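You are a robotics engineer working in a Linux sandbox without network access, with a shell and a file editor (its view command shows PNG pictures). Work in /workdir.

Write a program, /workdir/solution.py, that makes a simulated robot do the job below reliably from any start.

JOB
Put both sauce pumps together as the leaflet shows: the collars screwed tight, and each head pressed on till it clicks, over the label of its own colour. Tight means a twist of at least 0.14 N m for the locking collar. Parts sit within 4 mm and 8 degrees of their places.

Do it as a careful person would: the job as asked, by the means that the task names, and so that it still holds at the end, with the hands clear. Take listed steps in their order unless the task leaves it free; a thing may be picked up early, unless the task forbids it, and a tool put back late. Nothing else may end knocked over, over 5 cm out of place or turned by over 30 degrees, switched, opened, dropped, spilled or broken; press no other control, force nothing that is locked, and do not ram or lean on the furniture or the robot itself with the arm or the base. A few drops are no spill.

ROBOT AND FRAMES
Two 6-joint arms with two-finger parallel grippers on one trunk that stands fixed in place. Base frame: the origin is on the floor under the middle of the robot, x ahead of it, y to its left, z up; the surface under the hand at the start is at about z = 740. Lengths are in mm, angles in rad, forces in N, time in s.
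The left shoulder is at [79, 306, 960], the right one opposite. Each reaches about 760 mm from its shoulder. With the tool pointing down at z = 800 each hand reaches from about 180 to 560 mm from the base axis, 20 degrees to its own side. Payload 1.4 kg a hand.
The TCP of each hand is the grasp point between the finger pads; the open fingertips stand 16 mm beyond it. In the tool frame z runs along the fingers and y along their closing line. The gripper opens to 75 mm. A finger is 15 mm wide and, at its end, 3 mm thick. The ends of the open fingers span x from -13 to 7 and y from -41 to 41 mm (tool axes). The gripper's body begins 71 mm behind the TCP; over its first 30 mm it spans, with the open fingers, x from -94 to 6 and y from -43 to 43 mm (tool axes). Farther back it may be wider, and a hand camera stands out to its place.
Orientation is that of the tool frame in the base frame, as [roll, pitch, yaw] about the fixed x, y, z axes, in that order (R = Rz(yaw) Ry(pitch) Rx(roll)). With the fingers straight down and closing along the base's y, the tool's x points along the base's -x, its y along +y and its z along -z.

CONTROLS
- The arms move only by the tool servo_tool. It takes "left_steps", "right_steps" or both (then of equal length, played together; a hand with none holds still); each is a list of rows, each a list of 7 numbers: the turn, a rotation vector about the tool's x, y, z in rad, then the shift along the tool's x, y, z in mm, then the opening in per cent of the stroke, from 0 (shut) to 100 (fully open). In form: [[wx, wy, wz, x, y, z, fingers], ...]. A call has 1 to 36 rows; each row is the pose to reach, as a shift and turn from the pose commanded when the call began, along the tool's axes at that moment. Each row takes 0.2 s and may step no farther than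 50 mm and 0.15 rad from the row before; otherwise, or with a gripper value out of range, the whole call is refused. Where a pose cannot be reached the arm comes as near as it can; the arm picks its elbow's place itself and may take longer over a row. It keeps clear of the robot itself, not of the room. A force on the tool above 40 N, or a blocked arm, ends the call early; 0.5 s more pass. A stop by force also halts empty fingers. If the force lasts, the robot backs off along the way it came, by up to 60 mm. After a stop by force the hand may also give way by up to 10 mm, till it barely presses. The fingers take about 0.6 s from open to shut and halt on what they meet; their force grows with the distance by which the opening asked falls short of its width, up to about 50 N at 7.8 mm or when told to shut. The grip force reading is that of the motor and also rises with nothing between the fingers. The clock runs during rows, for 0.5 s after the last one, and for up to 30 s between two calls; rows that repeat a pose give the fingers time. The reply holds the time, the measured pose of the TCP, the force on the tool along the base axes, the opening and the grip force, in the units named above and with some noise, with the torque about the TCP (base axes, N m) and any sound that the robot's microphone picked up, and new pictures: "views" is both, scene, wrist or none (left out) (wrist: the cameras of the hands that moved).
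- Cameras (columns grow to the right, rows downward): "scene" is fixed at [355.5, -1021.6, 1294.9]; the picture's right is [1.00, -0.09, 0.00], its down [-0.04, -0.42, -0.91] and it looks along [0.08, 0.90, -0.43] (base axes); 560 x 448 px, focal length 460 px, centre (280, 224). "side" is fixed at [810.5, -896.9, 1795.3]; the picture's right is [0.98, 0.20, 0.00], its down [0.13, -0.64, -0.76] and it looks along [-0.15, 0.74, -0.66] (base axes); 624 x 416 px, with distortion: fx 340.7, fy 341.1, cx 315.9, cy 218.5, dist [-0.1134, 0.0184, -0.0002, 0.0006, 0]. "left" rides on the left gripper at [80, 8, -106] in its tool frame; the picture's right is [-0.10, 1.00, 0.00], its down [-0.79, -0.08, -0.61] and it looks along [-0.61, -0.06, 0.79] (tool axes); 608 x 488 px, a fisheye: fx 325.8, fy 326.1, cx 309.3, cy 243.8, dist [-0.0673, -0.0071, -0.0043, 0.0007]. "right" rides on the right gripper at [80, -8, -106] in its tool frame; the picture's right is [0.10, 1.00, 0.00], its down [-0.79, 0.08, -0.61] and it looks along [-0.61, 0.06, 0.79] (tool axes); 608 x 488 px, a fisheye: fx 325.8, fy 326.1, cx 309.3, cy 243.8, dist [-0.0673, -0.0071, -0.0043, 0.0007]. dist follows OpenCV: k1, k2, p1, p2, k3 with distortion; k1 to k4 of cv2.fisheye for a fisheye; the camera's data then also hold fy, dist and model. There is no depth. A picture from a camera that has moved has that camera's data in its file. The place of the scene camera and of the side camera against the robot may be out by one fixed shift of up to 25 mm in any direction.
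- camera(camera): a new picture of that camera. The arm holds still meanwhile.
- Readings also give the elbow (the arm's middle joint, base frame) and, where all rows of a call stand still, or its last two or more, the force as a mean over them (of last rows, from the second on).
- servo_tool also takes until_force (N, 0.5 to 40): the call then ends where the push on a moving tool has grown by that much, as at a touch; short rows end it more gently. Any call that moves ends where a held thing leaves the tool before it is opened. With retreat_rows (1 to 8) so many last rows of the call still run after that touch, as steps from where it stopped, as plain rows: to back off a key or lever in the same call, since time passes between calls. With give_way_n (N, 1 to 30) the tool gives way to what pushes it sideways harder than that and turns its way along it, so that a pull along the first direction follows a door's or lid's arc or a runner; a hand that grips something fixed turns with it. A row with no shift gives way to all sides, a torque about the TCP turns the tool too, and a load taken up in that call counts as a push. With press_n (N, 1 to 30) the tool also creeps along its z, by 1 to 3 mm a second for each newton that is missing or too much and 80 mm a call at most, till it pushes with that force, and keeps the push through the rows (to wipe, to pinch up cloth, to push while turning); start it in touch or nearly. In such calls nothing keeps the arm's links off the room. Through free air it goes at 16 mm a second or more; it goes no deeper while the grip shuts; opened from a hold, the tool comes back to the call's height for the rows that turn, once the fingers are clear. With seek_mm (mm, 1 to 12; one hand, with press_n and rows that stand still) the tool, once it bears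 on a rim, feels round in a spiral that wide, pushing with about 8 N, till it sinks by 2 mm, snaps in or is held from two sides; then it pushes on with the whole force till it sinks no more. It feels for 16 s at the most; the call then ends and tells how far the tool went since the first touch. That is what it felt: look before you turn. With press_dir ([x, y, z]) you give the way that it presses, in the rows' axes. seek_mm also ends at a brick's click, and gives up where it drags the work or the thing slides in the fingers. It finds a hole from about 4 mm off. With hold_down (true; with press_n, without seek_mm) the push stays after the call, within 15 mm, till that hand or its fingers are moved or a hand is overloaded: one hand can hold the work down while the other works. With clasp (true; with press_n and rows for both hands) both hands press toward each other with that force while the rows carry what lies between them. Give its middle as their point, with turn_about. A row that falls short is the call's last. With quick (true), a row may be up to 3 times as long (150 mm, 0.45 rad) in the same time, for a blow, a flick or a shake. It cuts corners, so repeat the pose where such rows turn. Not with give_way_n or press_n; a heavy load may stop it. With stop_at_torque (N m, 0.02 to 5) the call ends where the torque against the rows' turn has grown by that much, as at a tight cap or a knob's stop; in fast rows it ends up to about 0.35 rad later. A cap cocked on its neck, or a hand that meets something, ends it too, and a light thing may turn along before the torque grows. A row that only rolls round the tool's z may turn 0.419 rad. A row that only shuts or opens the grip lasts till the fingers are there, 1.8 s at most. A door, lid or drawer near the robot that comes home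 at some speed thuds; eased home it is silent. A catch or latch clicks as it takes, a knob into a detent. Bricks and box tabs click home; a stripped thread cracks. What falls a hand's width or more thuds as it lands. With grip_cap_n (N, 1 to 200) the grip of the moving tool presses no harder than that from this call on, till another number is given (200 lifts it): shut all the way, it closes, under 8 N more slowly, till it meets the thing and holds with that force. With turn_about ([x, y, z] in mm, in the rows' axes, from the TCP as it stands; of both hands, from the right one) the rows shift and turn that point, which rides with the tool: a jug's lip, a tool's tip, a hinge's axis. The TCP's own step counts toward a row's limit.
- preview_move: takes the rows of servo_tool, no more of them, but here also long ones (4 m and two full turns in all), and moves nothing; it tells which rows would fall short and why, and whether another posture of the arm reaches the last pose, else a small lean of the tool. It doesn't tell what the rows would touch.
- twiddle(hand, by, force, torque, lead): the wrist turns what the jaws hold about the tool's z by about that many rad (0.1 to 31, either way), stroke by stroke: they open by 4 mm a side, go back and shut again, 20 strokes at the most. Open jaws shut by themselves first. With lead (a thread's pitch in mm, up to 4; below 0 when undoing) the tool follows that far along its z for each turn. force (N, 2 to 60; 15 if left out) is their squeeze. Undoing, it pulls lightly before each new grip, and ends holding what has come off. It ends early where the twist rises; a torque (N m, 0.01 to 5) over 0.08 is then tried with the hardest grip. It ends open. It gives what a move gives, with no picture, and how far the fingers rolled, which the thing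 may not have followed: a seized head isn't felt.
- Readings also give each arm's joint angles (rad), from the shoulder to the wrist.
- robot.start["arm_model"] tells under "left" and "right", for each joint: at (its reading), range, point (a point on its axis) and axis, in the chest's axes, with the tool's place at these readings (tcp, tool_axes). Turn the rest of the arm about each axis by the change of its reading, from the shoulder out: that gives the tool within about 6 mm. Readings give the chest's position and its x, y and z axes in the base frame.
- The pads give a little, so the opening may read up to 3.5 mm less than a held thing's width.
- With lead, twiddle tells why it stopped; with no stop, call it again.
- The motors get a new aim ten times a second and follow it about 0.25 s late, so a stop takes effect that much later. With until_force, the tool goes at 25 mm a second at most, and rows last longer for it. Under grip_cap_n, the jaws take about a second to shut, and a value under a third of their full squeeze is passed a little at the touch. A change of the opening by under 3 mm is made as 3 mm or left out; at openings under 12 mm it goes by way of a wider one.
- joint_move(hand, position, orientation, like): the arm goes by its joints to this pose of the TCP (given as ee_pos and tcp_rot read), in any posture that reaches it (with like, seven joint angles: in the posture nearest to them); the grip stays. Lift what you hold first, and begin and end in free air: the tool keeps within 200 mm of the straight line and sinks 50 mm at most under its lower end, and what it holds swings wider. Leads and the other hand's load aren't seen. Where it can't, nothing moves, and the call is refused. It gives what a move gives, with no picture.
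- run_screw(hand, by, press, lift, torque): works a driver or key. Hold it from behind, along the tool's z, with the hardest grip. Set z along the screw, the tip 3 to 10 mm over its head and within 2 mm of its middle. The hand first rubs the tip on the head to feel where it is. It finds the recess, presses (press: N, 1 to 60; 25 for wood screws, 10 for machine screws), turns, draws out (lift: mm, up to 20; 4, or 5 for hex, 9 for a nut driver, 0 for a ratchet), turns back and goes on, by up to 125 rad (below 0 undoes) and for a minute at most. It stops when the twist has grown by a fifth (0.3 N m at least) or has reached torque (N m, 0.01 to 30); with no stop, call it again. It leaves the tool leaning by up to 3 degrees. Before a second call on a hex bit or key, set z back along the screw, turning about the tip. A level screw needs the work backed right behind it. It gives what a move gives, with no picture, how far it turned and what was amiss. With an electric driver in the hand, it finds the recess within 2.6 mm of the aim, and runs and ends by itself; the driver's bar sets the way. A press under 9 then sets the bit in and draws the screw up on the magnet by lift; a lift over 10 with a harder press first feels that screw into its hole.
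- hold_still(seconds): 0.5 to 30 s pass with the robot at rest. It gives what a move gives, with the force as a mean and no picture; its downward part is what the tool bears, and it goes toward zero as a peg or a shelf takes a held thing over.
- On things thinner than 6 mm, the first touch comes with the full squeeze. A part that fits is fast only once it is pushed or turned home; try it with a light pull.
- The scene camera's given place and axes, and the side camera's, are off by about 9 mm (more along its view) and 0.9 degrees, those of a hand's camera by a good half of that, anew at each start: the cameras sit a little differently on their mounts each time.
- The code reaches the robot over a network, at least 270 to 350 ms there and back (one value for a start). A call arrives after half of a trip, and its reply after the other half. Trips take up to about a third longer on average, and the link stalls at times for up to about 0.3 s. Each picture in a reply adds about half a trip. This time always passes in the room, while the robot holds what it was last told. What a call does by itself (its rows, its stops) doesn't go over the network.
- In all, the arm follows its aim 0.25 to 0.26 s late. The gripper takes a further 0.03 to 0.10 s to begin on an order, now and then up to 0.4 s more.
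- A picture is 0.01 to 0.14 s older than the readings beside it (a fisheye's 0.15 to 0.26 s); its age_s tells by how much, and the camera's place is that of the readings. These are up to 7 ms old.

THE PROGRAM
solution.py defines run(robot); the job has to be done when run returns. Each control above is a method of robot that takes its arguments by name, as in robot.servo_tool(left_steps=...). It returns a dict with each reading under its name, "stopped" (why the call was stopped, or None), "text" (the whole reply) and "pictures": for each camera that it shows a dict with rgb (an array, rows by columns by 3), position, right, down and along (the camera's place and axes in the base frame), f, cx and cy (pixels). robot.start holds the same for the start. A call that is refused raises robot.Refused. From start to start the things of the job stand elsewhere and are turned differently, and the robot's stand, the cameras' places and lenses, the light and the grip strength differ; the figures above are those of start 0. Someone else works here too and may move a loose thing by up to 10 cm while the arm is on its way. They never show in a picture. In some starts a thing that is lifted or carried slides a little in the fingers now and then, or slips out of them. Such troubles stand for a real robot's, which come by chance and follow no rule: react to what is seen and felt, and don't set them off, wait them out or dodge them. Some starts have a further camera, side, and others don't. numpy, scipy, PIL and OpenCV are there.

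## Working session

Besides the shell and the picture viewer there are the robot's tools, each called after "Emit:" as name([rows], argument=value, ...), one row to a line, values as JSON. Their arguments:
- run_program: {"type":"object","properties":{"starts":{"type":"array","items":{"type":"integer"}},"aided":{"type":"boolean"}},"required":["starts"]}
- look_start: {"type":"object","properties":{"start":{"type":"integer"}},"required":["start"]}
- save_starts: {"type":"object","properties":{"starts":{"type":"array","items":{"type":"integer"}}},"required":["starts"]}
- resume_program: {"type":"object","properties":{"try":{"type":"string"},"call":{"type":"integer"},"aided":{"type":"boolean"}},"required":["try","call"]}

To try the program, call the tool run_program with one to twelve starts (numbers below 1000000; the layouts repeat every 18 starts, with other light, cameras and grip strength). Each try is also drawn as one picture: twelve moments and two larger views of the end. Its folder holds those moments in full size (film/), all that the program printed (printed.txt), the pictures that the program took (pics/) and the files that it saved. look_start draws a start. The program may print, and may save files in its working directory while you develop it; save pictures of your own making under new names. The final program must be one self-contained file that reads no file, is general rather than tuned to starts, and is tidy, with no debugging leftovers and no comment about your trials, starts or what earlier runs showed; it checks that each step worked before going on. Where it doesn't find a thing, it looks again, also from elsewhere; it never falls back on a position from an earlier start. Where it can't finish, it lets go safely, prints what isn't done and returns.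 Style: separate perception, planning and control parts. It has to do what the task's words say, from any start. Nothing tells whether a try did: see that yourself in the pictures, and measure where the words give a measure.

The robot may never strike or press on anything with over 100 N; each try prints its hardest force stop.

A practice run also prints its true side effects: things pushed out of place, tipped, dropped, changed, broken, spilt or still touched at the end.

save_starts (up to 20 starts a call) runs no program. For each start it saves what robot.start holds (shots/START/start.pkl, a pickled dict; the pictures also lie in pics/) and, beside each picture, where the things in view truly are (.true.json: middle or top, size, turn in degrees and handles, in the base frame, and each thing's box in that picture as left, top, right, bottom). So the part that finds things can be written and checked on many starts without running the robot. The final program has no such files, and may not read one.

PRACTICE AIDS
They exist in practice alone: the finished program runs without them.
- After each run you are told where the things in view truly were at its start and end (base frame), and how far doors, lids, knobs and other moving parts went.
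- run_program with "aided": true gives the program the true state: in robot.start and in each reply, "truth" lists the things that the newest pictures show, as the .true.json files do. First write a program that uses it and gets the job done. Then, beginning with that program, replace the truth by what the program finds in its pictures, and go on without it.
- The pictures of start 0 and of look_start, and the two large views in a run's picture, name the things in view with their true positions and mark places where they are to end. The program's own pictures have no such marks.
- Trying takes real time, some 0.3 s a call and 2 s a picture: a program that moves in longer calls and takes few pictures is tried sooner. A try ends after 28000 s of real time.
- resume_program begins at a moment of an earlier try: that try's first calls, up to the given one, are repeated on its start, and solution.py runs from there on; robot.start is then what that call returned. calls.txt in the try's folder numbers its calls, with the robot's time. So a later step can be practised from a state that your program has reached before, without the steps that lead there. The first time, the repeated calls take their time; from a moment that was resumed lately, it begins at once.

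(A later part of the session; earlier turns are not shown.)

```bash
cd /workdir && cat src/c_shapes.py src/d_view.py
```

```text
# ======================================================================
# Perception: what the things look like
# ======================================================================

ANY, DARK, LIGHT, RED, YELLOW, CREAM, SEAM, WIRE = range(8)


def rounded_rectangle(half_x, half_y, radius=0.0, middle=(0, 0)):
    """Corner points, anticlockwise."""
    corners = []
    for k, (sx, sy) in enumerate(((1, 1), (-1, 1), (-1, -1), (1, -1))):
        for a in (k + np.linspace(0, 1, 4 if radius > 6 else 2 if radius else 1)) * np.pi / 2:
            corners.append((sx * (half_x - radius) + radius * np.cos(a), sy * (half_y - radius) + radius * np.sin(a)))
    return np.array(corners) + middle


class Shape:
    """The edges that a thing shows and the solids with which it hides others; origin at its foot.

    An edge point is a row of: place, tangent, the normals of the two faces that meet there,
    the way out of the thing, the contrast to expect (cue), and the length that it stands for.
    """

    def __init__(self, spacing=2.5):
        self.spacing = spacing
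        self.rows = []
        self.cones = []
        self.solids = []

    def edge(self, start, end, face, other_face, cue, out=None):
        start, end = np.asarray(start, float), np.asarray(end, float)
        length = np.linalg.norm(end - start)
        count = max(1, round(length / self.spacing))
        out = unit(np.add(face, other_face)) if out is None else out
        for k in range(count):
            place = start + (end - start) * (k + 0.5) / count
            self.rows.append(np.r_[place, (end - start) / length, face, other_face, out, cue, length / count])

    def rim(self, outline, z, cue, face=EZ, hole=False, painted=False):
        """A level edge round an outline."""
        for a, b in zip(outline, np.roll(outline, -1, 0)):
            side = unit([b[1] - a[1], a[0] - b[0], 0]) * (-1 if hole else 1)
            self.edge((*a, z), (*b, z), face, 0 * side if painted else side, cue, side if painted else None)

    def prism(self, outline, bottom, top, cue, foot=True):
        self.rim(outline, top, cue)
        if foot:
            self.rim(outline, bottom, cue, -EZ)
        sides = [unit([b[1] - a[1], a[0] - b[0], 0]) for a, b in zip(outline, np.roll(outline, -1, 0))]
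        for k, corner in enumerate(outline):
            self.edge((*corner, bottom), (*corner, top), sides[k - 1], sides[k], cue)
        self.solids.append(Solid([(*corner, z) for corner in outline for z in (bottom, top)]))

    def ring(self, radius, z, cue, face=(0, 1), other_face=(1, 0), frame=np.eye(4)):
        """A circular edge; the faces' normals are given as (outward, upward)."""
        count = max(16, round(2 * np.pi * radius / self.spacing * 1.3))
        for a in np.arange(count) * 2 * np.pi / count:
            radial = frame[:3, :3] @ (np.cos(a), np.sin(a), 0)
            first, second = (f[0] * radial + f[1] * frame[:3, 2] for f in (face, other_face))
            self.rows.append(np.r_[frame[:3, 3] + radius * radial + z * frame[:3, 2], np.cross(frame[:3, 2], radial),
                                   first, second, unit(first + second), cue, 2 * np.pi * radius / count])

    def turned(self, radius, bottom, top, cue, top_radius=None, frame=np.eye(4), ends=(True, True)):
        """A cylinder or cone."""
        top_radius = top_radius or radius
        wall = unit([top - bottom, radius - top_radius])
        self.cones.append((frame, radius, top_radius, bottom, top, wall, cue))
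        self.solids.append(drum(radius, bottom, top, frame, top_radius))
        if ends[0]:
            self.ring(radius, bottom, cue, (0, -1), wall, frame)
        if ends[1]:
            self.ring(top_radius, top, cue, (0, 1), wall, frame)

    def seen_from(self, eye):
        """Place, tangent, way out, cue and length of the edge points that face the eye."""
        if isinstance(self.rows, list):
            self.rows = np.array(self.rows).reshape(-1, 17)
        sight = unit(eye - self.rows[:, :3])
        first, second = (sight * self.rows[:, 6:9]).sum(1), (sight * self.rows[:, 9:12]).sum(1)
        rows = self.rows[:, [0, 1, 2, 3, 4, 5, 12, 13, 14, 15, 16]]
        crease = (first > 0) & (second > 0)
        rows[crease & (rows[:, 9] < SEAM), 9] = ANY
        rows[crease, 10] *= 0.5
        parts = [rows[(np.maximum(first, second) > 0.03) & ~(crease & (np.minimum(first, second) < 0.2))]]
        for frame, radius, top_radius, bottom, top, wall, cue in self.cones:
            x, y, z = apply(inverse(frame), eye)
            cosine = (radius - wall[1] / wall[0] * (z - bottom)) / (np.hypot(x, y) + 1e-9)
            if abs(cosine) > 0.95:
                continue
            count = max(1, round((top - bottom) / self.spacing))
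            for a in np.arctan2(y, x) + np.arccos(cosine) * np.array([1, -1]):
                radial = np.array([np.cos(a), np.sin(a), 0])
                start, end = apply(frame, [radius * radial + bottom * EZ, top_radius * radial + top * EZ])
                places = start + np.outer((np.arange(count) + 0.5) / count, end - start)
                rest = np.r_[unit(end - start), frame[:3, :3] @ radial, cue, (top - bottom) / count]
                parts.append(np.c_[places, np.tile(rest, (count, 1))])
        return np.vstack(parts)

    def bulk(self, place):
        return Bulk((solid, place) for solid in self.solids)


TABLE = 740.0
TRAY_FLOOR = 4.0
TRAY_HALF = np.array([130.5, 161.9])
CUPS = {"piston": (12, 5, 14.0), "spring": (85, 60, 14.0), "barrel": (12, 100, 17.7)}
BAY_X = {"yellow": -52.3, "red": 52.3}


def stand_shape():
    shape = Shape(5)
    shape.prism(rounded_rectangle(105, 65), 0, 50, SEAM, foot=False)
    for x in BAY_X.values():
        shape.rim(rounded_rectangle(30.6, 44.6, 0, (x, 0)), 50, SEAM, hole=True)
    shape.spacing = 2.5
    for x, cue in ((BAY_X["yellow"], YELLOW), (BAY_X["red"], RED)):
        shape.rim(rounded_rectangle(42, 6.75, 0, (x, -55.4)), 50.2, cue, painted=True)
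        label = rounded_rectangle(41.8, 15.8, 0, (x, 27.4))
        for a, b in zip(label, np.roll(label, -1, 0)):
            shape.edge((a[0], -65.2, a[1]), (b[0], -65.2, b[1]), -EY, 0 * EY, cue, unit([b[1] - a[1], 0, a[0] - b[0]]))
    return shape


def tray_shape(sign):
    """The left tray (sign 1) or its mirror image."""
    shape = Shape(6)
    outline = rounded_rectangle(*TRAY_HALF, 15.4)
    shape.rim(outline, 12.15, DARK)
    shape.rim(outline, 1, DARK, -EZ)
    for axis, end in itertools.product((0, 1), (1, -1)):
        low, high = np.r_[-TRAY_HALF, 0], np.r_[TRAY_HALF, 12]
        low[axis], high[axis] = sorted(end * (TRAY_HALF[axis] - np.array([0, 8])))
        shape.solids.append(block(low, high, 8.0))
    shape.spacing = 2.5
    for x, y, radius in CUPS.values():
        shape.turned(radius, TRAY_FLOOR, 15.7, ANY, frame=pose((sign * x, y, 0)))
    return shape


def jar_shape():
    shape = Shape(4)
    shape.prism(rounded_rectangle(28.7, 42.6, 2.5), 0, 105, ANY)
    shape.rim(rounded_rectangle(26.1, 40), 105, LIGHT, hole=True)
    return shape


def lid_shape():
    shape = Shape(3)
    shape.prism(rounded_rectangle(26.2, 40), 0, 5.8, DARK)
    shape.prism(rounded_rectangle(28.8, 42.9), 5.8, 13.3, DARK)
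    shape.ring(13.55, 13.3, ANY, (0, 1), (-1, 0))
    for y in (22.1, -22.1):
        shape.prism(rounded_rectangle(15.8, 2.4, 0, (0, y)), 13.3, 17.2, ANY)
    return shape


def barrel_shape():
    shape = Shape(2.5)
    shape.turned(12.9, 0, 80.4, ANY, ends=(True, False))
    shape.prism(rounded_rectangle(18, 18), 80.4, 87.7, ANY)
    shape.turned(13, 87.7, 110, ANY, ends=(False, True))
    shape.ring(10.7, 110, ANY, (0, 1), (-1, 0))
    return shape


def spring_shape():
    shape = Shape(3)
    shape.turned(8.8, 0, 60, WIRE)
    return shape


def piston_shape():
    shape = Shape(2)
    shape.turned(9.9, 0, 20, CREAM)
    shape.turned(6.2, 20, 76.5, CREAM, ends=(False, True))
    shape.turned(4.8, 76.5, 88, CREAM, ends=(False, True))
    return shape


def collar_shape():
    shape = Shape(2)
    shape.turned(18.8, 0, 16, DARK)
    shape.ring(6.5, 16, ANY, (0, 1), (-1, 0))
    return shape


def head_shape(cue):
    """Its spout points along -y."""
    shape = Shape(2)
    shape.turned(14.8, 0, 23.6, cue, ends=(True, False))
    shape.ring(14.8, 23.6, cue, unit([1, 1]), (1, 0))
    shape.turned(14.8, 23.6, 28, cue, 10.9, ends=(False, True))
    root, bend, tip = np.array([(0, 0, 19.3), (0, -49.7, 19.3), (0, -55.5, 9.75)])
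    shape.turned(3.85, 15, 49.7, cue, frame=pointing(root, bend - root), ends=(False, False))
    shape.turned(3.85, 2, np.linalg.norm(tip - bend), cue, frame=pointing(bend, tip - bend), ends=(False, True))
    return shape


def fingers_shape(opening):
    """The fingers' outline as their own camera sees it, in tool axes."""
    lines = [(EY, [(7, 2.7, 14.5), (7, 7.2, -9), (7, 13, -25), (7, 21.6, -45)]), (EZ, [(5.2, 0.3, 16.1), (5.2, 2, 16.1)])]
    if opening > 20:
        lines.append((-EY, [(-7.6, 0, 14), (-23.5, 0.4, -3.8), (-45.3, 2, -28)]))
    shape = Shape(1.5)
    for (out, corners), mirror in itertools.product(lines, ((1, 1, 1), (1, -1, 1))):
        corners = (np.array(corners) + EY * opening / 2) * mirror
        for start, end in zip(corners, corners[1:]):
            shape.edge(start, end, EX, 0 * EX, ANY, out * mirror)
    return shape


# folds: how many turns about its axis leave it the same (0: it is round).
Kind = namedtuple("Kind", "name shape height folds")
STAND = Kind("stand", stand_shape(), 50, 1)
TRAYS = {"left": Kind("left tray", tray_shape(1), 12, 1), "right": Kind("right tray", tray_shape(-1), 12, 1)}
JAR = Kind("jar", jar_shape(), 105, 2)
LID = Kind("lid", lid_shape(), 17, 2)
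BARREL = Kind("barrel", barrel_shape(), 110, 4)
SPRING = Kind("spring", spring_shape(), 60, 0)
PISTON = Kind("piston", piston_shape(), 88, 0)
COLLAR = Kind("collar", collar_shape(), 16, 0)
HEADS = {"red": Kind("red head", head_shape(RED), 28, 1), "yellow": Kind("yellow head", head_shape(YELLOW), 28, 1)}


# ======================================================================
# Perception: pictures and the edges in them
# ======================================================================

BRIGHTNESS = np.array([1, 1, 1, 0]) / 3
# By cue: the mix of log colours and texture that rises on the way out of the thing, and the slope of a clear edge.
CUE_MIX = np.array([BRIGHTNESS, BRIGHTNESS, -BRIGHTNESS, (-1, 0.6, 0.4, 0), (-0.5, -0.5, 1, 0), (-0.5, -0.5, 1, 0),
                    BRIGHTNESS, (0, 0, 0, -1)], np.float32)
CUE_SLOPE = np.array([0.04, 0.05, 0.04, 0.06, 0.06, 0.025, 0.04, 0.012])
UNSIGNED = (ANY, SEAM)
PROFILE_STEP = 0.5
WAYS = np.array([np.cos(np.arange(16) * np.pi / 8), np.sin(np.arange(16) * np.pi / 8)], np.float32)


class View:
    """A picture of a hand camera, with the readings that go with it."""

    def __init__(self, picture, side, stances):
        self.side, self.stances = side, stances
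        self.rgb = np.asarray(picture["rgb"])
        self.focal = np.array([picture["f"], picture.get("fy", picture["f"])])
        self.centre = np.array([picture["cx"], picture["cy"]])
        self.distortion = np.asarray(picture["dist"], float)
        colours = np.log(self.rgb.astype(np.float32) + 25)
        grey = colours.mean(-1)
        detail = cv2.GaussianBlur(grey, (0, 0), 0.7) - cv2.GaussianBlur(grey, (0, 0), 2.5)
        self.channels = np.dstack([colours, cv2.GaussianBlur(np.minimum(np.abs(detail), 0.15), (0, 0), 2.0)])
        self.camera = pose(picture["position"], np.array([picture[k] for k in ("right", "down", "along")]).T)
        self.cover = Bulk()

    def _stretch(self, angle):
        square = angle * angle
        k = self.distortion
        return 1 + square * (k[0] + square * (k[1] + square * (k[2] + square * k[3])))

    def project(self, points):
        local = (np.asarray(points, float) - self.camera[:3, 3]) @ self.camera[:3, :3]
        off = np.hypot(local[..., 0], local[..., 1]) + 1e-9
        angle = np.minimum(np.arctan2(off, local[..., 2]), 1.4)
        return self.centre + self.focal * local[..., :2] * (angle * self._stretch(angle) / off)[..., None]

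    def rays(self, pixels):
        flat = (np.asarray(pixels, float) - self.centre) / self.focal
        off = np.linalg.norm(flat, axis=-1) + 1e-9
        angle = off
        for _ in range(8):
            angle = np.minimum(off / self._stretch(angle), 1.4)
        local = np.concatenate([flat * (np.sin(angle) / off)[..., None], np.cos(angle)[..., None]], -1)
        return local @ self.camera[:3, :3].T

    def on_level(self, pixels, z):
        """Where the pixels' rays meet the level plane at z."""
        rays = self.rays(pixels)
        return self.camera[:3, 3] + rays * ((z - self.camera[2, 3]) / np.minimum(rays[..., 2:], -0.02))

    def in_frame(self, pixels, border=4):
        size = np.array(self.rgb.shape[1::-1])
        inside = ((pixels > border) & (pixels < size - 1 - border)).all(-1)
        return inside & (np.linalg.norm((pixels - self.centre) / self.focal, axis=-1) < 0.93)

    def pixel_rates(self, points):
        """How each point's pixel moves with the point: n x 2 x 3."""
        return np.stack([self.project(points + d / 2) - self.project(points - d / 2) for d in np.eye(3)], -1)

    def sample(self, image, pixels):
        grid = pixels.astype(np.float32)
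        return cv2.remap(image, grid[..., 0], grid[..., 1], cv2.INTER_LINEAR, borderMode=cv2.BORDER_REPLICATE)

    def edge_profiles(self, pixels, normals, cues, reach):
        """The edge strength (1: clear) along each normal, from -reach to reach pixels."""
        pad = 6
        count = int(np.ceil(reach / PROFILE_STEP))
        steps = np.arange(-count - pad, count + pad + 1) * PROFILE_STEP
        line = pixels[:, None] + normals[:, None] * steps[:, None]
        along = (normals[:, ::-1] * (1, -1))[:, None]
        values = sum(self.sample(self.channels, line + along * k) for k in (-1.2, 0, 1.2)) / 3
        if (cues == WIRE).any():
            strip = np.array([self.sample(self.channels, line + along * k) for k in np.arange(-8, 8.1, 1.6)]) @ BRIGHTNESS
            values[..., 3] = np.minimum(np.abs(np.diff(strip, 2, axis=0)), 0.2).mean(0)
        slope = ndimage.gaussian_filter1d(values, 1.4, axis=1, order=1) / PROFILE_STEP
        bend = ndimage.gaussian_filter1d(values[..., :3], 2.0, axis=1, order=2, truncate=6) / PROFILE_STEP ** 2
        signed = np.maximum(np.einsum("nkc,nc->nk", slope, CUE_MIX[cues]), 0)
        unsigned = np.sqrt((slope[..., :3] ** 2 + 2.5 * (cues == SEAM)[:, None, None] * bend ** 2).mean(-1))
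        strength = np.where(np.isin(cues, UNSIGNED)[:, None], unsigned, signed) / CUE_SLOPE[cues][:, None]
        return steps[pad:-pad], strength[:, pad:-pad]

    def nearest_edges(self, pixels, normals, cues, reach):
        """How far out the best edge within reach lies from each pixel, and how clear it is (0 to 1)."""
        steps, strength = self.edge_profiles(pixels, normals, cues, reach + 0.5)
        inner = strength[:, 1:-1]
        peaks = (inner >= strength[:, :-2]) & (inner > strength[:, 2:])
        merit = peaks * np.sqrt(inner) * np.exp(-0.5 * (steps[1:-1] / (0.6 * reach)) ** 2)
        best = merit.argmax(1) + 1
        before, peak, after = (strength[np.arange(len(best)), best + k] for k in (-1, 0, 1))
        offsets = steps[best] + PROFILE_STEP * np.clip(0.5 * (before - after) / (before - 2 * peak + after - 1e-9), -1, 1)
        return offsets, (merit.max(1) > 0) * peak ** 2 / (peak ** 2 + 0.5)


def oriented_edges(channels, cue):
    """Edge strength (0 to 1) for each of sixteen ways of the normal."""
    level = cv2.GaussianBlur(channels @ CUE_MIX[cue], (0, 0), 0.7)
    slope = np.dstack([cv2.Sobel(level, cv2.CV_32F, *order) / 8 for order in ((1, 0), (0, 1))])
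    size = np.linalg.norm(slope, axis=-1, keepdims=True) + np.float32(1e-6)
    agreement = ((slope / size).reshape(-1, 2) @ WAYS).reshape(*level.shape, 16)
    if cue in UNSIGNED:
        agreement = np.abs(agreement)
    return np.maximum(5 * agreement - 4, 0) * (size ** 2 / (size ** 2 + np.float32(0.6 * CUE_SLOPE[cue]) ** 2))


def spread_out(maps, halve=False):
    maps = cv2.dilate(maps, np.ones((3, 3), np.uint8))
    return np.ascontiguousarray(maps[::2, ::2]) if halve else cv2.GaussianBlur(maps, (0, 0), 0.9)


def way_of(normals):
    return np.rint(np.arctan2(normals[:, 1], normals[:, 0]) * 8 / np.pi).astype(int) % 16


class Outline:
    """The edge points of a shape that a view should show, and how they move with the shape's twist."""

    def __init__(self, view, shape, place, cover):
        eye = view.camera[:3, 3]
        rows = shape.seen_from(apply(inverse(place), eye))
        points = apply(place, rows[:, :3])
        shown = np.flatnonzero(view.in_frame(view.project(points)))
        shown = shown[~shape.bulk(place).hides(eye, points[shown], -0.4)]
        shown = shown[~cover.hides(eye, points[shown], 1.2)]
        self.view, self.rows, self.cues = view, rows[shown], rows[shown, 9].astype(int)
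        self.share = rows[shown, 10].sum() / rows[:, 10].sum()
        self.move_to(place)

    def move_to(self, place):
        levers, tangents, outs = (self.rows[:, k:k + 3] @ place[:3, :3].T for k in (0, 3, 6))
        self.pixels = self.view.project(levers + place[:3, 3])
        rates = self.view.pixel_rates(levers + place[:3, 3])
        tangents, outs = (np.einsum("nij,nj->ni", rates, v) for v in (tangents, outs))
        normals = unit(tangents[:, ::-1] * (1, -1))
        self.normals = normals * np.where((normals * outs).sum(1) < 0, -1, 1)[:, None]
        self.weights = np.minimum(1, np.linalg.norm(tangents, axis=1) * self.rows[:, 10] / 5)
        self.rates = np.concatenate([rates, np.cross(levers[:, None], rates)], -1)
        self.normal_rates = np.einsum("ni,nij->nj", self.normals, self.rates)

    def doubt(self, covariance):
        """How many pixels the edges may be off."""
        return np.sqrt(np.percentile(((self.normal_rates @ covariance) * self.normal_rates).sum(1), 80))

    def search(self, covariance):
        """The twist that lays the outline best on the picture's edges, by a swarm of guesses from coarse to fine."""
        chance = np.random.default_rng(0)
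        doubt = self.doubt(covariance)
        top_level = int(np.clip(np.log2(doubt / 1.5), 0, 3))
        some = chance.permutation(len(self.pixels))[:260]
        root = np.linalg.cholesky(covariance + np.eye(6) * 1e-10)
        rates, ways, cues = self.rates[some] @ root, way_of(self.normals[some]), self.cues[some]
        weights = self.weights[some] * np.where(cues == ANY, 1, 1.5)
        low = np.maximum(self.pixels.min(0) - 3.5 * doubt - 6, 0).astype(int)
        high = (self.pixels.max(0) + 3.5 * doubt + 6).astype(int)
        crop = self.view.channels[low[1]:high[1], low[0]:high[0]]
        pyramids = {cue: [oriented_edges(crop, cue)] for cue in set(cues)}
        for pyramid, _ in itertools.product(pyramids.values(), range(top_level)):
            pyramid.append(spread_out(pyramid[-1], halve=True))
        count = 300 * (1 + top_level)
        guesses = chance.normal(size=(count * (2 + top_level), 6)) * 1.2
        guesses[0] = 0
        firmness = np.einsum("nij,nik->jk", rates, rates) / len(rates)
        for level in range(top_level, -1, -1):
            maps = {cue: spread_out(pyramid[level]) for cue, pyramid in pyramids.items()}
            for narrow in (1.6, 1.0, 0.6):
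                moved = (guesses @ rates.reshape(-1, 6).T).reshape(len(guesses), -1, 2) + self.pixels[some] - low
                cells = np.rint(moved / 2 ** level).astype(np.int32)
                scores = -0.003 * (guesses ** 2).sum(1)
                for cue, strengths in maps.items():
                    of_cue = cues == cue
                    across = cells[:, of_cue, 0].clip(0, strengths.shape[1] - 1)
                    down = cells[:, of_cue, 1].clip(0, strengths.shape[0] - 1)
                    scores += strengths[down, across, ways[of_cue]] @ weights[of_cue] / weights.sum()
                best = guesses[np.argsort(-scores)[:20]]
                scatter = np.linalg.cholesky(np.linalg.inv(6 * firmness / (narrow * 2 ** level) ** 2 + 5 * np.eye(6)))
                guesses = np.vstack([best, best[chance.integers(0, 20, count)] + chance.normal(size=(count, 6)) @ scatter.T])
        return root @ best[0]


# The twist that fits best, what the picture tells of it (as information matrix and vector),
# the share of the expected edges that were found, and how much edge was expected.
Fit = namedtuple("Fit", "twist information evidence quality extent")
NO_FIT = Fit(np.zeros(6), np.zeros((6, 6)), np.zeros(6), 0.0, 0.0)
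PIXEL_NOISE = 0.6
EDGE_BIAS = 0.3


def fit_shape(view, shape, place, covariance, cover):
    """Fits a shape that is expected at a place, within the covariance of its twist."""
    outline = Outline(view, shape, place, cover)
    twist = np.zeros(6)
    for least in (1.3, 8.0):
        if outline.weights.sum() > 6 and outline.doubt(covariance) > least:
            twist = twist + outline.search(covariance / (1 if least < 2 else 16))
            outline = Outline(view, shape, nudged(place, twist), cover)
    if outline.weights.sum() <= 6:
        return NO_FIT
    prior = block_diag(np.linalg.inv(covariance + np.diag([1e-4] * 3 + [1e-8] * 3)), EDGE_BIAS ** -2)
    for reach in (3.0, 2.2, 1.8):
        offsets, clearness = view.nearest_edges(outline.pixels, outline.normals, outline.cues, reach)
        rates = np.c_[outline.normal_rates, np.where(outline.cues == WIRE, 3, 1)]
        misses = offsets
        offsets = offsets + rates[:, :6] @ twist
        for _ in range(3):
            weights = outline.weights * clearness / (1 + (misses / (0.33 * reach * rates[:, 6] ** 0.5)) ** 2)
            weighted = rates.T * weights / PIXEL_NOISE ** 2
            information, evidence = weighted @ rates, weighted @ offsets
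            solution = np.linalg.solve(information + prior, evidence)
            misses = offsets - rates @ solution
        twist = solution[:6]
        outline.move_to(nudged(place, twist))
    of_bias = information[:6, 6] / (information[6, 6] + prior[6, 6])
    found = outline.weights @ (clearness * (np.abs(misses) < rates[:, 6] ** 0.5)) / outline.weights.sum()
    return Fit(twist, information[:6, :6] - np.outer(of_bias, information[6, :6]), evidence[:6] - of_bias * evidence[6],
               found, outline.weights.sum())
```

```bash
cd /workdir && cat src/e_scene.py src/f_finder.py
```

```text
# ======================================================================
# Perception: one Kalman filter over the arms' errors and the things' poses
# ======================================================================

SIDES = ("left", "right")
# The read joints, how hard each is driven (-1 to 1), and the fingers' opening.
Stance = namedtuple("Stance", "joints drive opening")
# An arm's errors: its joints' offsets, play and sag, the twists of its base and camera, and a rest that drifts.
OFFSET, PLAY, SAG, BASE, MOUNT, REST = (slice(k, k + 6) for k in range(0, 36, 6))
USUAL_ERRORS = np.r_[np.zeros(6), -0.0036, -0.0014, -0.0008, -0.0019, -0.0023, -0.0014, 0, 0, 0, 0.008, 0.018, 0,
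                     np.zeros(18)]
ERROR_SPREAD = np.r_[0.012, 0.014, 0.017, 0.05, 0.035, 0.045, np.full(6, 0.0008), 0, 0.001, 0.001, 0.008, 0.01, 0,
                     8, 8, 9, 0.02, 0.022, 0, 4.5, 4, 5, 0.006, 0.006, 0.006, 0.7, 0.7, 0.7, 0.003, 0.003, 0.003]
SHAPE_ERROR = np.diag(np.square([0.12, 0.12, 0.12, 0.002, 0.002, 0.002]))
GOOD_FIT = 0.33


def spread(level, vertical, tilt, yaw):
    """The covariance of a twist."""
    return np.diag(np.square([level, level, vertical, tilt, tilt, yaw]))


class Arm:
    """Where an arm's hand and camera truly are, from its readings and the errors learnt so far."""

    def __init__(self, side, start, slot):
        self.side, self.slot = side, slot
        self.kinematics = Kinematics(start["arm_model"][side], np.array(start["chest position"]))
        self.errors = USUAL_ERRORS.copy()
        self.lens = View(start["pictures"][side], side, None)
        self.mount = inverse(read_tool(start, side)) @ self.lens.camera
        self.stance = Stance(self.kinematics.solve(read_tool(start, side)), np.zeros(6), start[side + "_grip_width"])
        self.refresh()

    def refresh(self):
        joints, drive, _ = self.stance
        self.load = self.kinematics.gravity(joints)
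        self.bias = self.errors[OFFSET] + self.errors[SAG] * self.load
        self.footing = nudged(pose(self.kinematics.base), self.errors[BASE]) @ pose(-self.kinematics.base)
        tool, points, axes = self.kinematics.forward(joints + self.bias + self.errors[PLAY] * drive)
        self.points, self.axes = apply(self.footing, points), axes @ self.footing[:3, :3].T
        self.tool = nudged(self.footing @ tool, self.errors[REST])
        self.eye = nudged(self.mount, self.errors[MOUNT])

    def joint_rates(self):
        """The twist about the base frame's origin for a turn of each joint."""
        return np.vstack([np.cross(self.points, self.axes).T, self.axes.T])

    def rates(self, of_camera):
        """The twist of the tool or the camera about the base frame's origin for each of the errors."""
        joints = self.joint_rates()
        mount = about(-apply(self.tool, self.eye[:3, 3])) @ block_diag(*[self.tool[:3, :3]] * 2)
        return np.hstack([joints, joints * self.stance.drive, joints * self.load, about(-self.points[0]),
                          mount * of_camera, about(-self.tool[:3, 3])])

    def joints_for(self, tools):
        return self.kinematics.solve(inverse(self.footing) @ tools) - self.bias

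    def tool_at(self, joints):
        return self.footing @ self.kinematics.tool(joints + self.bias)

    def hand_bulk(self, tool, opening):
        return gripper_bulk(tool, opening) + Bulk([(CAMERA_STALK, tool), (CAMERA_BODY, tool @ self.eye)])

    def links_at(self, joints):
        _, points, axes = self.kinematics.forward(joints + self.bias)
        return link_bulk(apply(self.footing, points), axes)

    def bulk(self):
        return self.hand_bulk(self.tool, self.stance.opening) + self.links_at(self.stance.joints)


def read_tool(reply, side):
    roll, pitch, yaw = reply[side + "_tcp_rot"]
    return pose(reply[side + "_ee_pos"], rotation(EZ * yaw) @ rotation(EY * pitch) @ rotation(EX * roll))


class Thing:
    """A thing on the table; while an arm holds it, its place is counted in that tool's frame."""

    def __init__(self, kind, place, slot):
        self.kind, self.place, self.slot = kind, place, slot
        self.holder = None
        self.lost = False

    @property
    def pose(self):
        return self.holder.tool @ self.place if self.holder else self.place

    @property
    def middle(self):
        return apply(self.pose, EZ * self.kind.height / 2)

    def bulk(self):
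        return self.kind.shape.bulk(self.pose)


class Scene:
    """All that is known of the arms and the things, with the covariance of it."""

    def __init__(self, start):
        size = len(ERROR_SPREAD)
        self.arms = {side: Arm(side, start, slice(k * size, (k + 1) * size)) for k, side in enumerate(SIDES)}
        self.covariance = np.diag(np.tile(ERROR_SPREAD, 2) ** 2)
        self.things = []
        self.clutter = Bulk()

    def stances(self):
        return {side: arm.stance for side, arm in self.arms.items()}

    def take_stances(self, stances):
        """Takes new readings; the farther an arm has moved, the less its last rest of error holds."""
        for side, stance in stances.items():
            arm = self.arms[side]
            kept = np.exp(-np.linalg.norm(stance.joints - arm.stance.joints) / 0.6
                          - 0.02 * np.abs(stance.drive - arm.stance.drive).sum())
            rest = np.arange(len(self.covariance))[arm.slot][REST]
            arm.errors[REST] *= kept
            self.covariance[rest] *= kept
            self.covariance[:, rest] *= kept
            self.covariance[rest, rest] += (1 - kept ** 2) * ERROR_SPREAD[REST] ** 2
            arm.stance = stance
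            arm.refresh()

    def add(self, kind, place, covariance):
        thing = Thing(kind, place, slice(len(self.covariance), len(self.covariance) + 6))
        self.covariance = block_diag(self.covariance, covariance)
        self.things.append(thing)
        return thing

    def put(self, thing, place, covariance):
        """Forgets what was known of a thing's pose, for this."""
        thing.place, thing.holder, thing.lost = place, None, False
        self.covariance[thing.slot] = self.covariance[:, thing.slot] = 0
        self.covariance[thing.slot, thing.slot] = covariance

    def loosen(self, thing, covariance):
        self.covariance[thing.slot, thing.slot] += covariance

    def hand_over(self, thing, holder):
        """From now on the thing rides with an arm's tool or, with None, stays where it is."""
        place, rates = thing.pose, self._rates(thing)
        if holder:
            rates[:, holder.slot] -= holder.rates(False)
        rates = about(place[:3, 3]) @ rates
        if holder:
            rates, place = block_diag(*[holder.tool[:3, :3].T] * 2) @ rates, inverse(holder.tool) @ place
        change = np.eye(len(self.covariance))
        change[thing.slot] = rates
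        self.covariance = change @ self.covariance @ change.T
        thing.place, thing.holder = place, holder

    def _rates(self, thing):
        """A thing's twist about the base frame's origin for each number of the filter's state."""
        rates = np.zeros((6, len(self.covariance)))
        rates[:, thing.slot] = about(-thing.pose[:3, 3])
        if thing.holder:
            rates[:, thing.slot] = rates[:, thing.slot] @ block_diag(*[thing.holder.tool[:3, :3]] * 2)
            rates[:, thing.holder.slot] = thing.holder.rates(False)
        return rates

    def doubt_between(self, thing, other, point):
        """The covariance of the point's shift on one thing against the other."""
        rates = (about(point) @ (self._rates(thing) - self._rates(other)))[:3]
        return rates @ self.covariance @ rates.T

    def _absorb(self, rates, information, evidence):
        across = self.covariance @ rates.T
        gain = across @ np.linalg.inv(np.eye(len(rates)) + information @ rates @ across)
        self.covariance = self.covariance - gain @ information @ across.T
        self.covariance = (self.covariance + self.covariance.T) / 2
        change = gain @ evidence
        for arm in self.arms.values():
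            arm.errors += change[arm.slot]
            arm.refresh()
        for thing in self.things:
            thing.place = nudged(thing.place, change[thing.slot])

    def insist(self, thing, weights, amount, noise):
        """Takes it as known, within noise, that the weighted sum of the thing's own twist is that amount."""
        rates = np.zeros((1, len(self.covariance)))
        rates[0, thing.slot] = weights
        self._absorb(rates, np.array([[noise ** -2]]), np.array([amount * noise ** -2]))

    def _absorb_fit(self, rates, fit):
        damping = np.linalg.inv(np.eye(6) + fit.information @ SHAPE_ERROR)
        self._absorb(rates, damping @ fit.information, damping @ fit.evidence)

    def cover(self, side, but=None):
        """What may hide things from an arm's camera."""
        pieces = list(self.clutter.pieces)
        for arm in self.arms.values():
            pieces += (gripper_bulk(arm.tool, arm.stance.opening) if arm.side == side else arm.bulk()).pieces
        return Bulk(pieces + [piece for thing in self.things if thing is not but and not thing.lost
                              for piece in thing.bulk().pieces])

    def aim(self, view):
        """Sets the view's camera where the filter has it."""
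        self.take_stances(view.stances)
        arm = self.arms[view.side]
        view.camera = arm.tool @ arm.eye
        view.cover = gripper_bulk(arm.tool, arm.stance.opening)
        return arm

    def _rates_in(self, view, thing):
        """A thing's twist against a view's camera for each number of the filter's state."""
        arm = self.aim(view)
        rates = self._rates(thing)
        rates[:, arm.slot] -= arm.rates(True)
        return about(thing.pose[:3, 3]) @ rates

    def fit(self, view, thing, looser=0):
        """Fits a thing in a view without learning from it."""
        rates = self._rates_in(view, thing)
        covariance = rates @ self.covariance @ rates.T + SHAPE_ERROR + looser
        return fit_shape(view, thing.kind.shape, thing.pose, covariance, self.cover(view.side, thing))

    def seen_at(self, view, thing, place):
        """Learns that a thing shows roughly at this place in a view."""
        rates, information = self._rates_in(view, thing), np.linalg.inv(spread(3, 3, 0.015, 0.01))
        self._absorb(rates, information, information @ difference(place, thing.pose))

    def doubt_again(self):
        """Keeps the estimates but forgets how sure it was of the arms, to go over the same views once more."""
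        size = 2 * len(ERROR_SPREAD)
        self.covariance = block_diag(np.diag(np.tile(ERROR_SPREAD, 2) ** 2) / 4, self.covariance[size:, size:])

    def study_fingers(self, view):
        """Learns from the fingers in a view how its camera sits on the hand."""
        arm = self.aim(view)
        rates = np.zeros((6, len(self.covariance)))
        rates[:, arm.slot] = about(arm.tool[:3, 3]) @ (arm.rates(False) - arm.rates(True))
        fit = fit_shape(view, fingers_shape(arm.stance.opening), arm.tool, rates @ self.covariance @ rates.T, Bulk())
        if fit.quality > 0.45:
            self._absorb_fit(rates, fit)
        return fit

    def study(self, view, things):
        """Learns from how these things show in a view, one after the other; gives their fits."""
        fits = {}
        for thing in things:
            if not thing.lost:
                fits[thing] = self.fit(view, thing)
                if fits[thing].quality > GOOD_FIT:
                    self._absorb_fit(self._rates_in(view, thing), fits[thing])
        self.aim(view)
        return fits


# ======================================================================
# Perception: finding things whose place is not known
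# ======================================================================

WORK_AREA = np.array([(150.0, -720.0), (760.0, 800.0)])
STANDING = np.eye(4)


class FloorPlan:
    """Views laid onto level planes, where a thing's level edges show in their true size and place."""

    def __init__(self, views, area=WORK_AREA, cell=1.5):
        self.views, self.cell, self.low = views, cell, area[0]
        self.size = np.ceil((area[1] - area[0]) / cell / 8).astype(int) * 8
        self.clear = [self._clear_pixels(view) for view in views]

    @staticmethod
    def _clear_pixels(view):
        """Where the picture shows more than the robot's own gripper."""
        rows, columns = view.rgb.shape[:2]
        pixels = np.dstack(np.meshgrid(np.arange(2, columns, 4), np.arange(2, rows, 4))).astype(float)
        eye = view.camera[:3, 3]
        hidden = view.cover.hides(eye, eye + 260 * view.rays(pixels.reshape(-1, 2)), 4).reshape(pixels.shape[:2])
        return cv2.resize((view.in_frame(pixels) & ~hidden).astype(np.float32), (columns, rows))

    def place_of(self, rows, columns):
        return self.low + self.cell * np.stack([columns, rows], -1)

    def layers(self, z):
        """For each view: the window of the plan that it shows at that height, its pixels there, and their weight."""
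        columns, rows = np.meshgrid(*(np.arange(3.5, size, 8) for size in self.size))
        points = np.dstack([self.place_of(rows, columns), np.full(rows.shape, z)])
        for view, clear in zip(self.views, self.clear):
            pixels, sight = view.project(points), view.camera[:3, 3] - points
            distance = np.linalg.norm(sight, axis=-1)
            weight = view.in_frame(pixels) * np.clip(sight[..., 2] / distance * 5 - 2.3, 0, 1) * np.minimum(1, 300 / distance) ** 2
            if weight.any():
                coarse = ndimage.find_objects((weight > 0).astype(int))[0]
                pixels, weight = (cv2.resize(a[coarse].astype(np.float32), None, fx=8, fy=8) for a in (pixels, weight))
                window = tuple(slice(8 * part.start, 8 * part.stop) for part in coarse)
                yield view, window, pixels, cv2.erode(weight * view.sample(clear, pixels), np.ones((7, 7)))

    def edges(self, z, cue):
        total = np.zeros((*self.size[::-1], 16), np.float32)
        weights = np.full(self.size[::-1], 0.25, np.float32)
        for view, window, pixels, weight in self.layers(z):
            total[window] += spread_out(oriented_edges(view.sample(view.channels, pixels), cue)) * weight[..., None]
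            weights[window] += weight
        return np.ascontiguousarray(total.transpose(2, 0, 1)) / weights

    def likely_places(self, kind, rest, count):
        """The poses at which a thing that rests in this way matches the plan best."""
        points, outs, cues = level_edges(kind.shape, rest)
        levels = np.round(points[:, 2] / 4) * 4 + TABLE + TRAY_FLOOR / 2
        folds = kind.folds if rest[2, 2] ** 2 > 0.99 else 1
        step = 2.5 * self.cell / np.linalg.norm(points[:, :2], axis=1).max()
        yaws = np.arange(0, 2 * np.pi / folds, max(step, 0.05)) if folds else np.zeros(1)
        scores = np.zeros((len(yaws), *self.size[::-1]), np.float32)
        pad = int(np.linalg.norm(points[:, :2], axis=1).max() / self.cell) + 2
        for level, cue in set(zip(levels, cues)):
            alike = (levels == level) & (cues == cue)
            if alike.sum() > 2:
                maps = np.pad(self.edges(level, cue), ((0, 0), (pad, pad), (pad, pad)))
                for score, yaw in zip(scores, yaws):
                    turn = rotation(EZ * yaw).T
                    cells = np.rint((points[alike] @ turn)[:, :2] / self.cell).astype(int) + pad
                    for (column, row), way in zip(cells, way_of(outs[alike] @ turn)):
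                        score += maps[way, row:row + self.size[1], column:column + self.size[0]]
        best = scores.max(0)
        rows, columns = np.nonzero((best == ndimage.maximum_filter(best, int(16 / self.cell))) & (best > 0))
        order = np.argsort(-best[rows, columns])[:count]
        return [upright(*self.place_of(row, column), TABLE + TRAY_FLOOR / 2, yaws[scores[:, row, column].argmax()]) @ rest
                for row, column in zip(rows[order], columns[order])]

    def cloth(self):
        """The heap of dull red cloth on the table, as slabs where all views show its colour."""
        pieces = []
        for z in TABLE + np.arange(10, 171, 20):
            votes, weights = (np.zeros(self.size[::-1], np.float32) for _ in range(2))
            for view, window, pixels, weight in self.layers(z):
                red, green, blue, _ = np.moveaxis(view.sample(view.channels, pixels), -1, 0)
                votes[window] += weight * ((red - green > 0.2) & (green - blue < 0.2))
                weights[window] += weight
            filled = cv2.morphologyEx((votes > 0.8 * weights + 0.05).astype(np.uint8), cv2.MORPH_CLOSE, np.ones((3, 3)))
            filled = cv2.morphologyEx(filled, cv2.MORPH_OPEN, np.ones((int(42 / self.cell) | 1,) * 2))
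            tile = int(70 / self.cell)
            for row, column in itertools.product(*(range(0, size, tile) for size in filled.shape)):
                cells = np.argwhere(filled[row:row + tile, column:column + tile])
                if len(cells) > 4 * tile:
                    corners = self.place_of(*(cv2.convexHull(cells.astype(np.int32))[:, 0] + (row, column)).T)
                    pieces.append((Solid([(*c, z + dz) for c in corners for dz in (-10, 10)], 12.0), np.eye(4)))
        return Bulk(pieces)


def level_edges(shape, rest, count=90):
    """Points, ways out and cues of the level edges that a resting thing shows from above."""
    found = []
    for k in range(8):
        eye = apply(inverse(rest), 400 * EZ + 200 * rotation(EZ * (k + 0.5) * np.pi / 4)[0])
        rows = shape.seen_from(eye)
        rows = rows[~shape.bulk(np.eye(4)).hides(eye, rows[:, :3], -0.4)]
        points, tangents, outs = apply(rest, rows[:, :3]), rows[:, 3:6] @ rest[:3, :3].T, rows[:, 6:9] @ rest[:3, :3].T
        across = np.cross(tangents, EZ)
        across *= np.where((across * outs).sum(1) < 0, -1, 1)[:, None]
        found.append(np.c_[points, across, rows[:, 9]][np.abs(tangents[:, 2]) < 0.25])
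    found = np.vstack(found)
    found = found[np.random.default_rng(0).permutation(len(found))[:count]]
    return found[:, :3], found[:, 3:6], found[:, 6].astype(int)


def weigh(views, kind, place, cover):
    """Fits a likely place in the nearest views together; gives the pose and how well it fits."""
    middle = apply(place, EZ * kind.height / 2)
    views = [view for view in views if view.in_frame(view.project(middle), 25)
             and not (view.cover + cover).hides(view.camera[:3, 3], middle[None], 0)[0]]
    views = sorted(views, key=lambda view: np.linalg.norm(view.camera[:3, 3] - middle))[:4]
    for covariance in (spread(2.5, 2.5, 0.01, 0.06), spread(0.6, 0.6, 0.003, 0.01), spread(0.3, 0.3, 0.002, 0.005)):
        fits = [fit_shape(view, kind.shape, place, covariance, view.cover + cover) for view in views] + [NO_FIT]
        information = sum(fit.information for fit in fits) + np.linalg.inv(covariance)
        place = nudged(place, np.linalg.solve(information, sum(fit.evidence for fit in fits)))
    return place, sum(fit.quality * fit.extent for fit in fits) / (sum(fit.extent for fit in fits) + 8)


def sight_stand(scene, views):
    """Finds the stand in one of these views of one arm whose errors are not yet known, and learns from it."""
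    best, best_merit = None, 0
    for view in views:
        scene.aim(view)
        for place in FloorPlan([view], cell=4.0).likely_places(STAND, STANDING, 2):
            sight = unit(place[:3, 3] - view.camera[:3, 3])
            covariance = spread(5, 5, 0.05, 0.05) + block_diag(18 ** 2 * np.outer(sight, sight), np.zeros((3, 3)))
            fit = fit_shape(view, STAND.shape, place, covariance, view.cover)
            merit = (fit.quality - 0.45) * fit.extent
            if merit > best_merit:
                best, best_merit = (view, nudged(place, fit.twist)), merit
    if best is None:
        return None
    view, place = best
    stand = next((thing for thing in scene.things if thing.kind is STAND), None)
    stand = stand or scene.add(STAND, upright(*place[:2, 3], TABLE, yaw_of(place)), spread(50, 0.05, 0.0003, 0.3))
    scene.seen_at(view, stand, place)
    return stand
```

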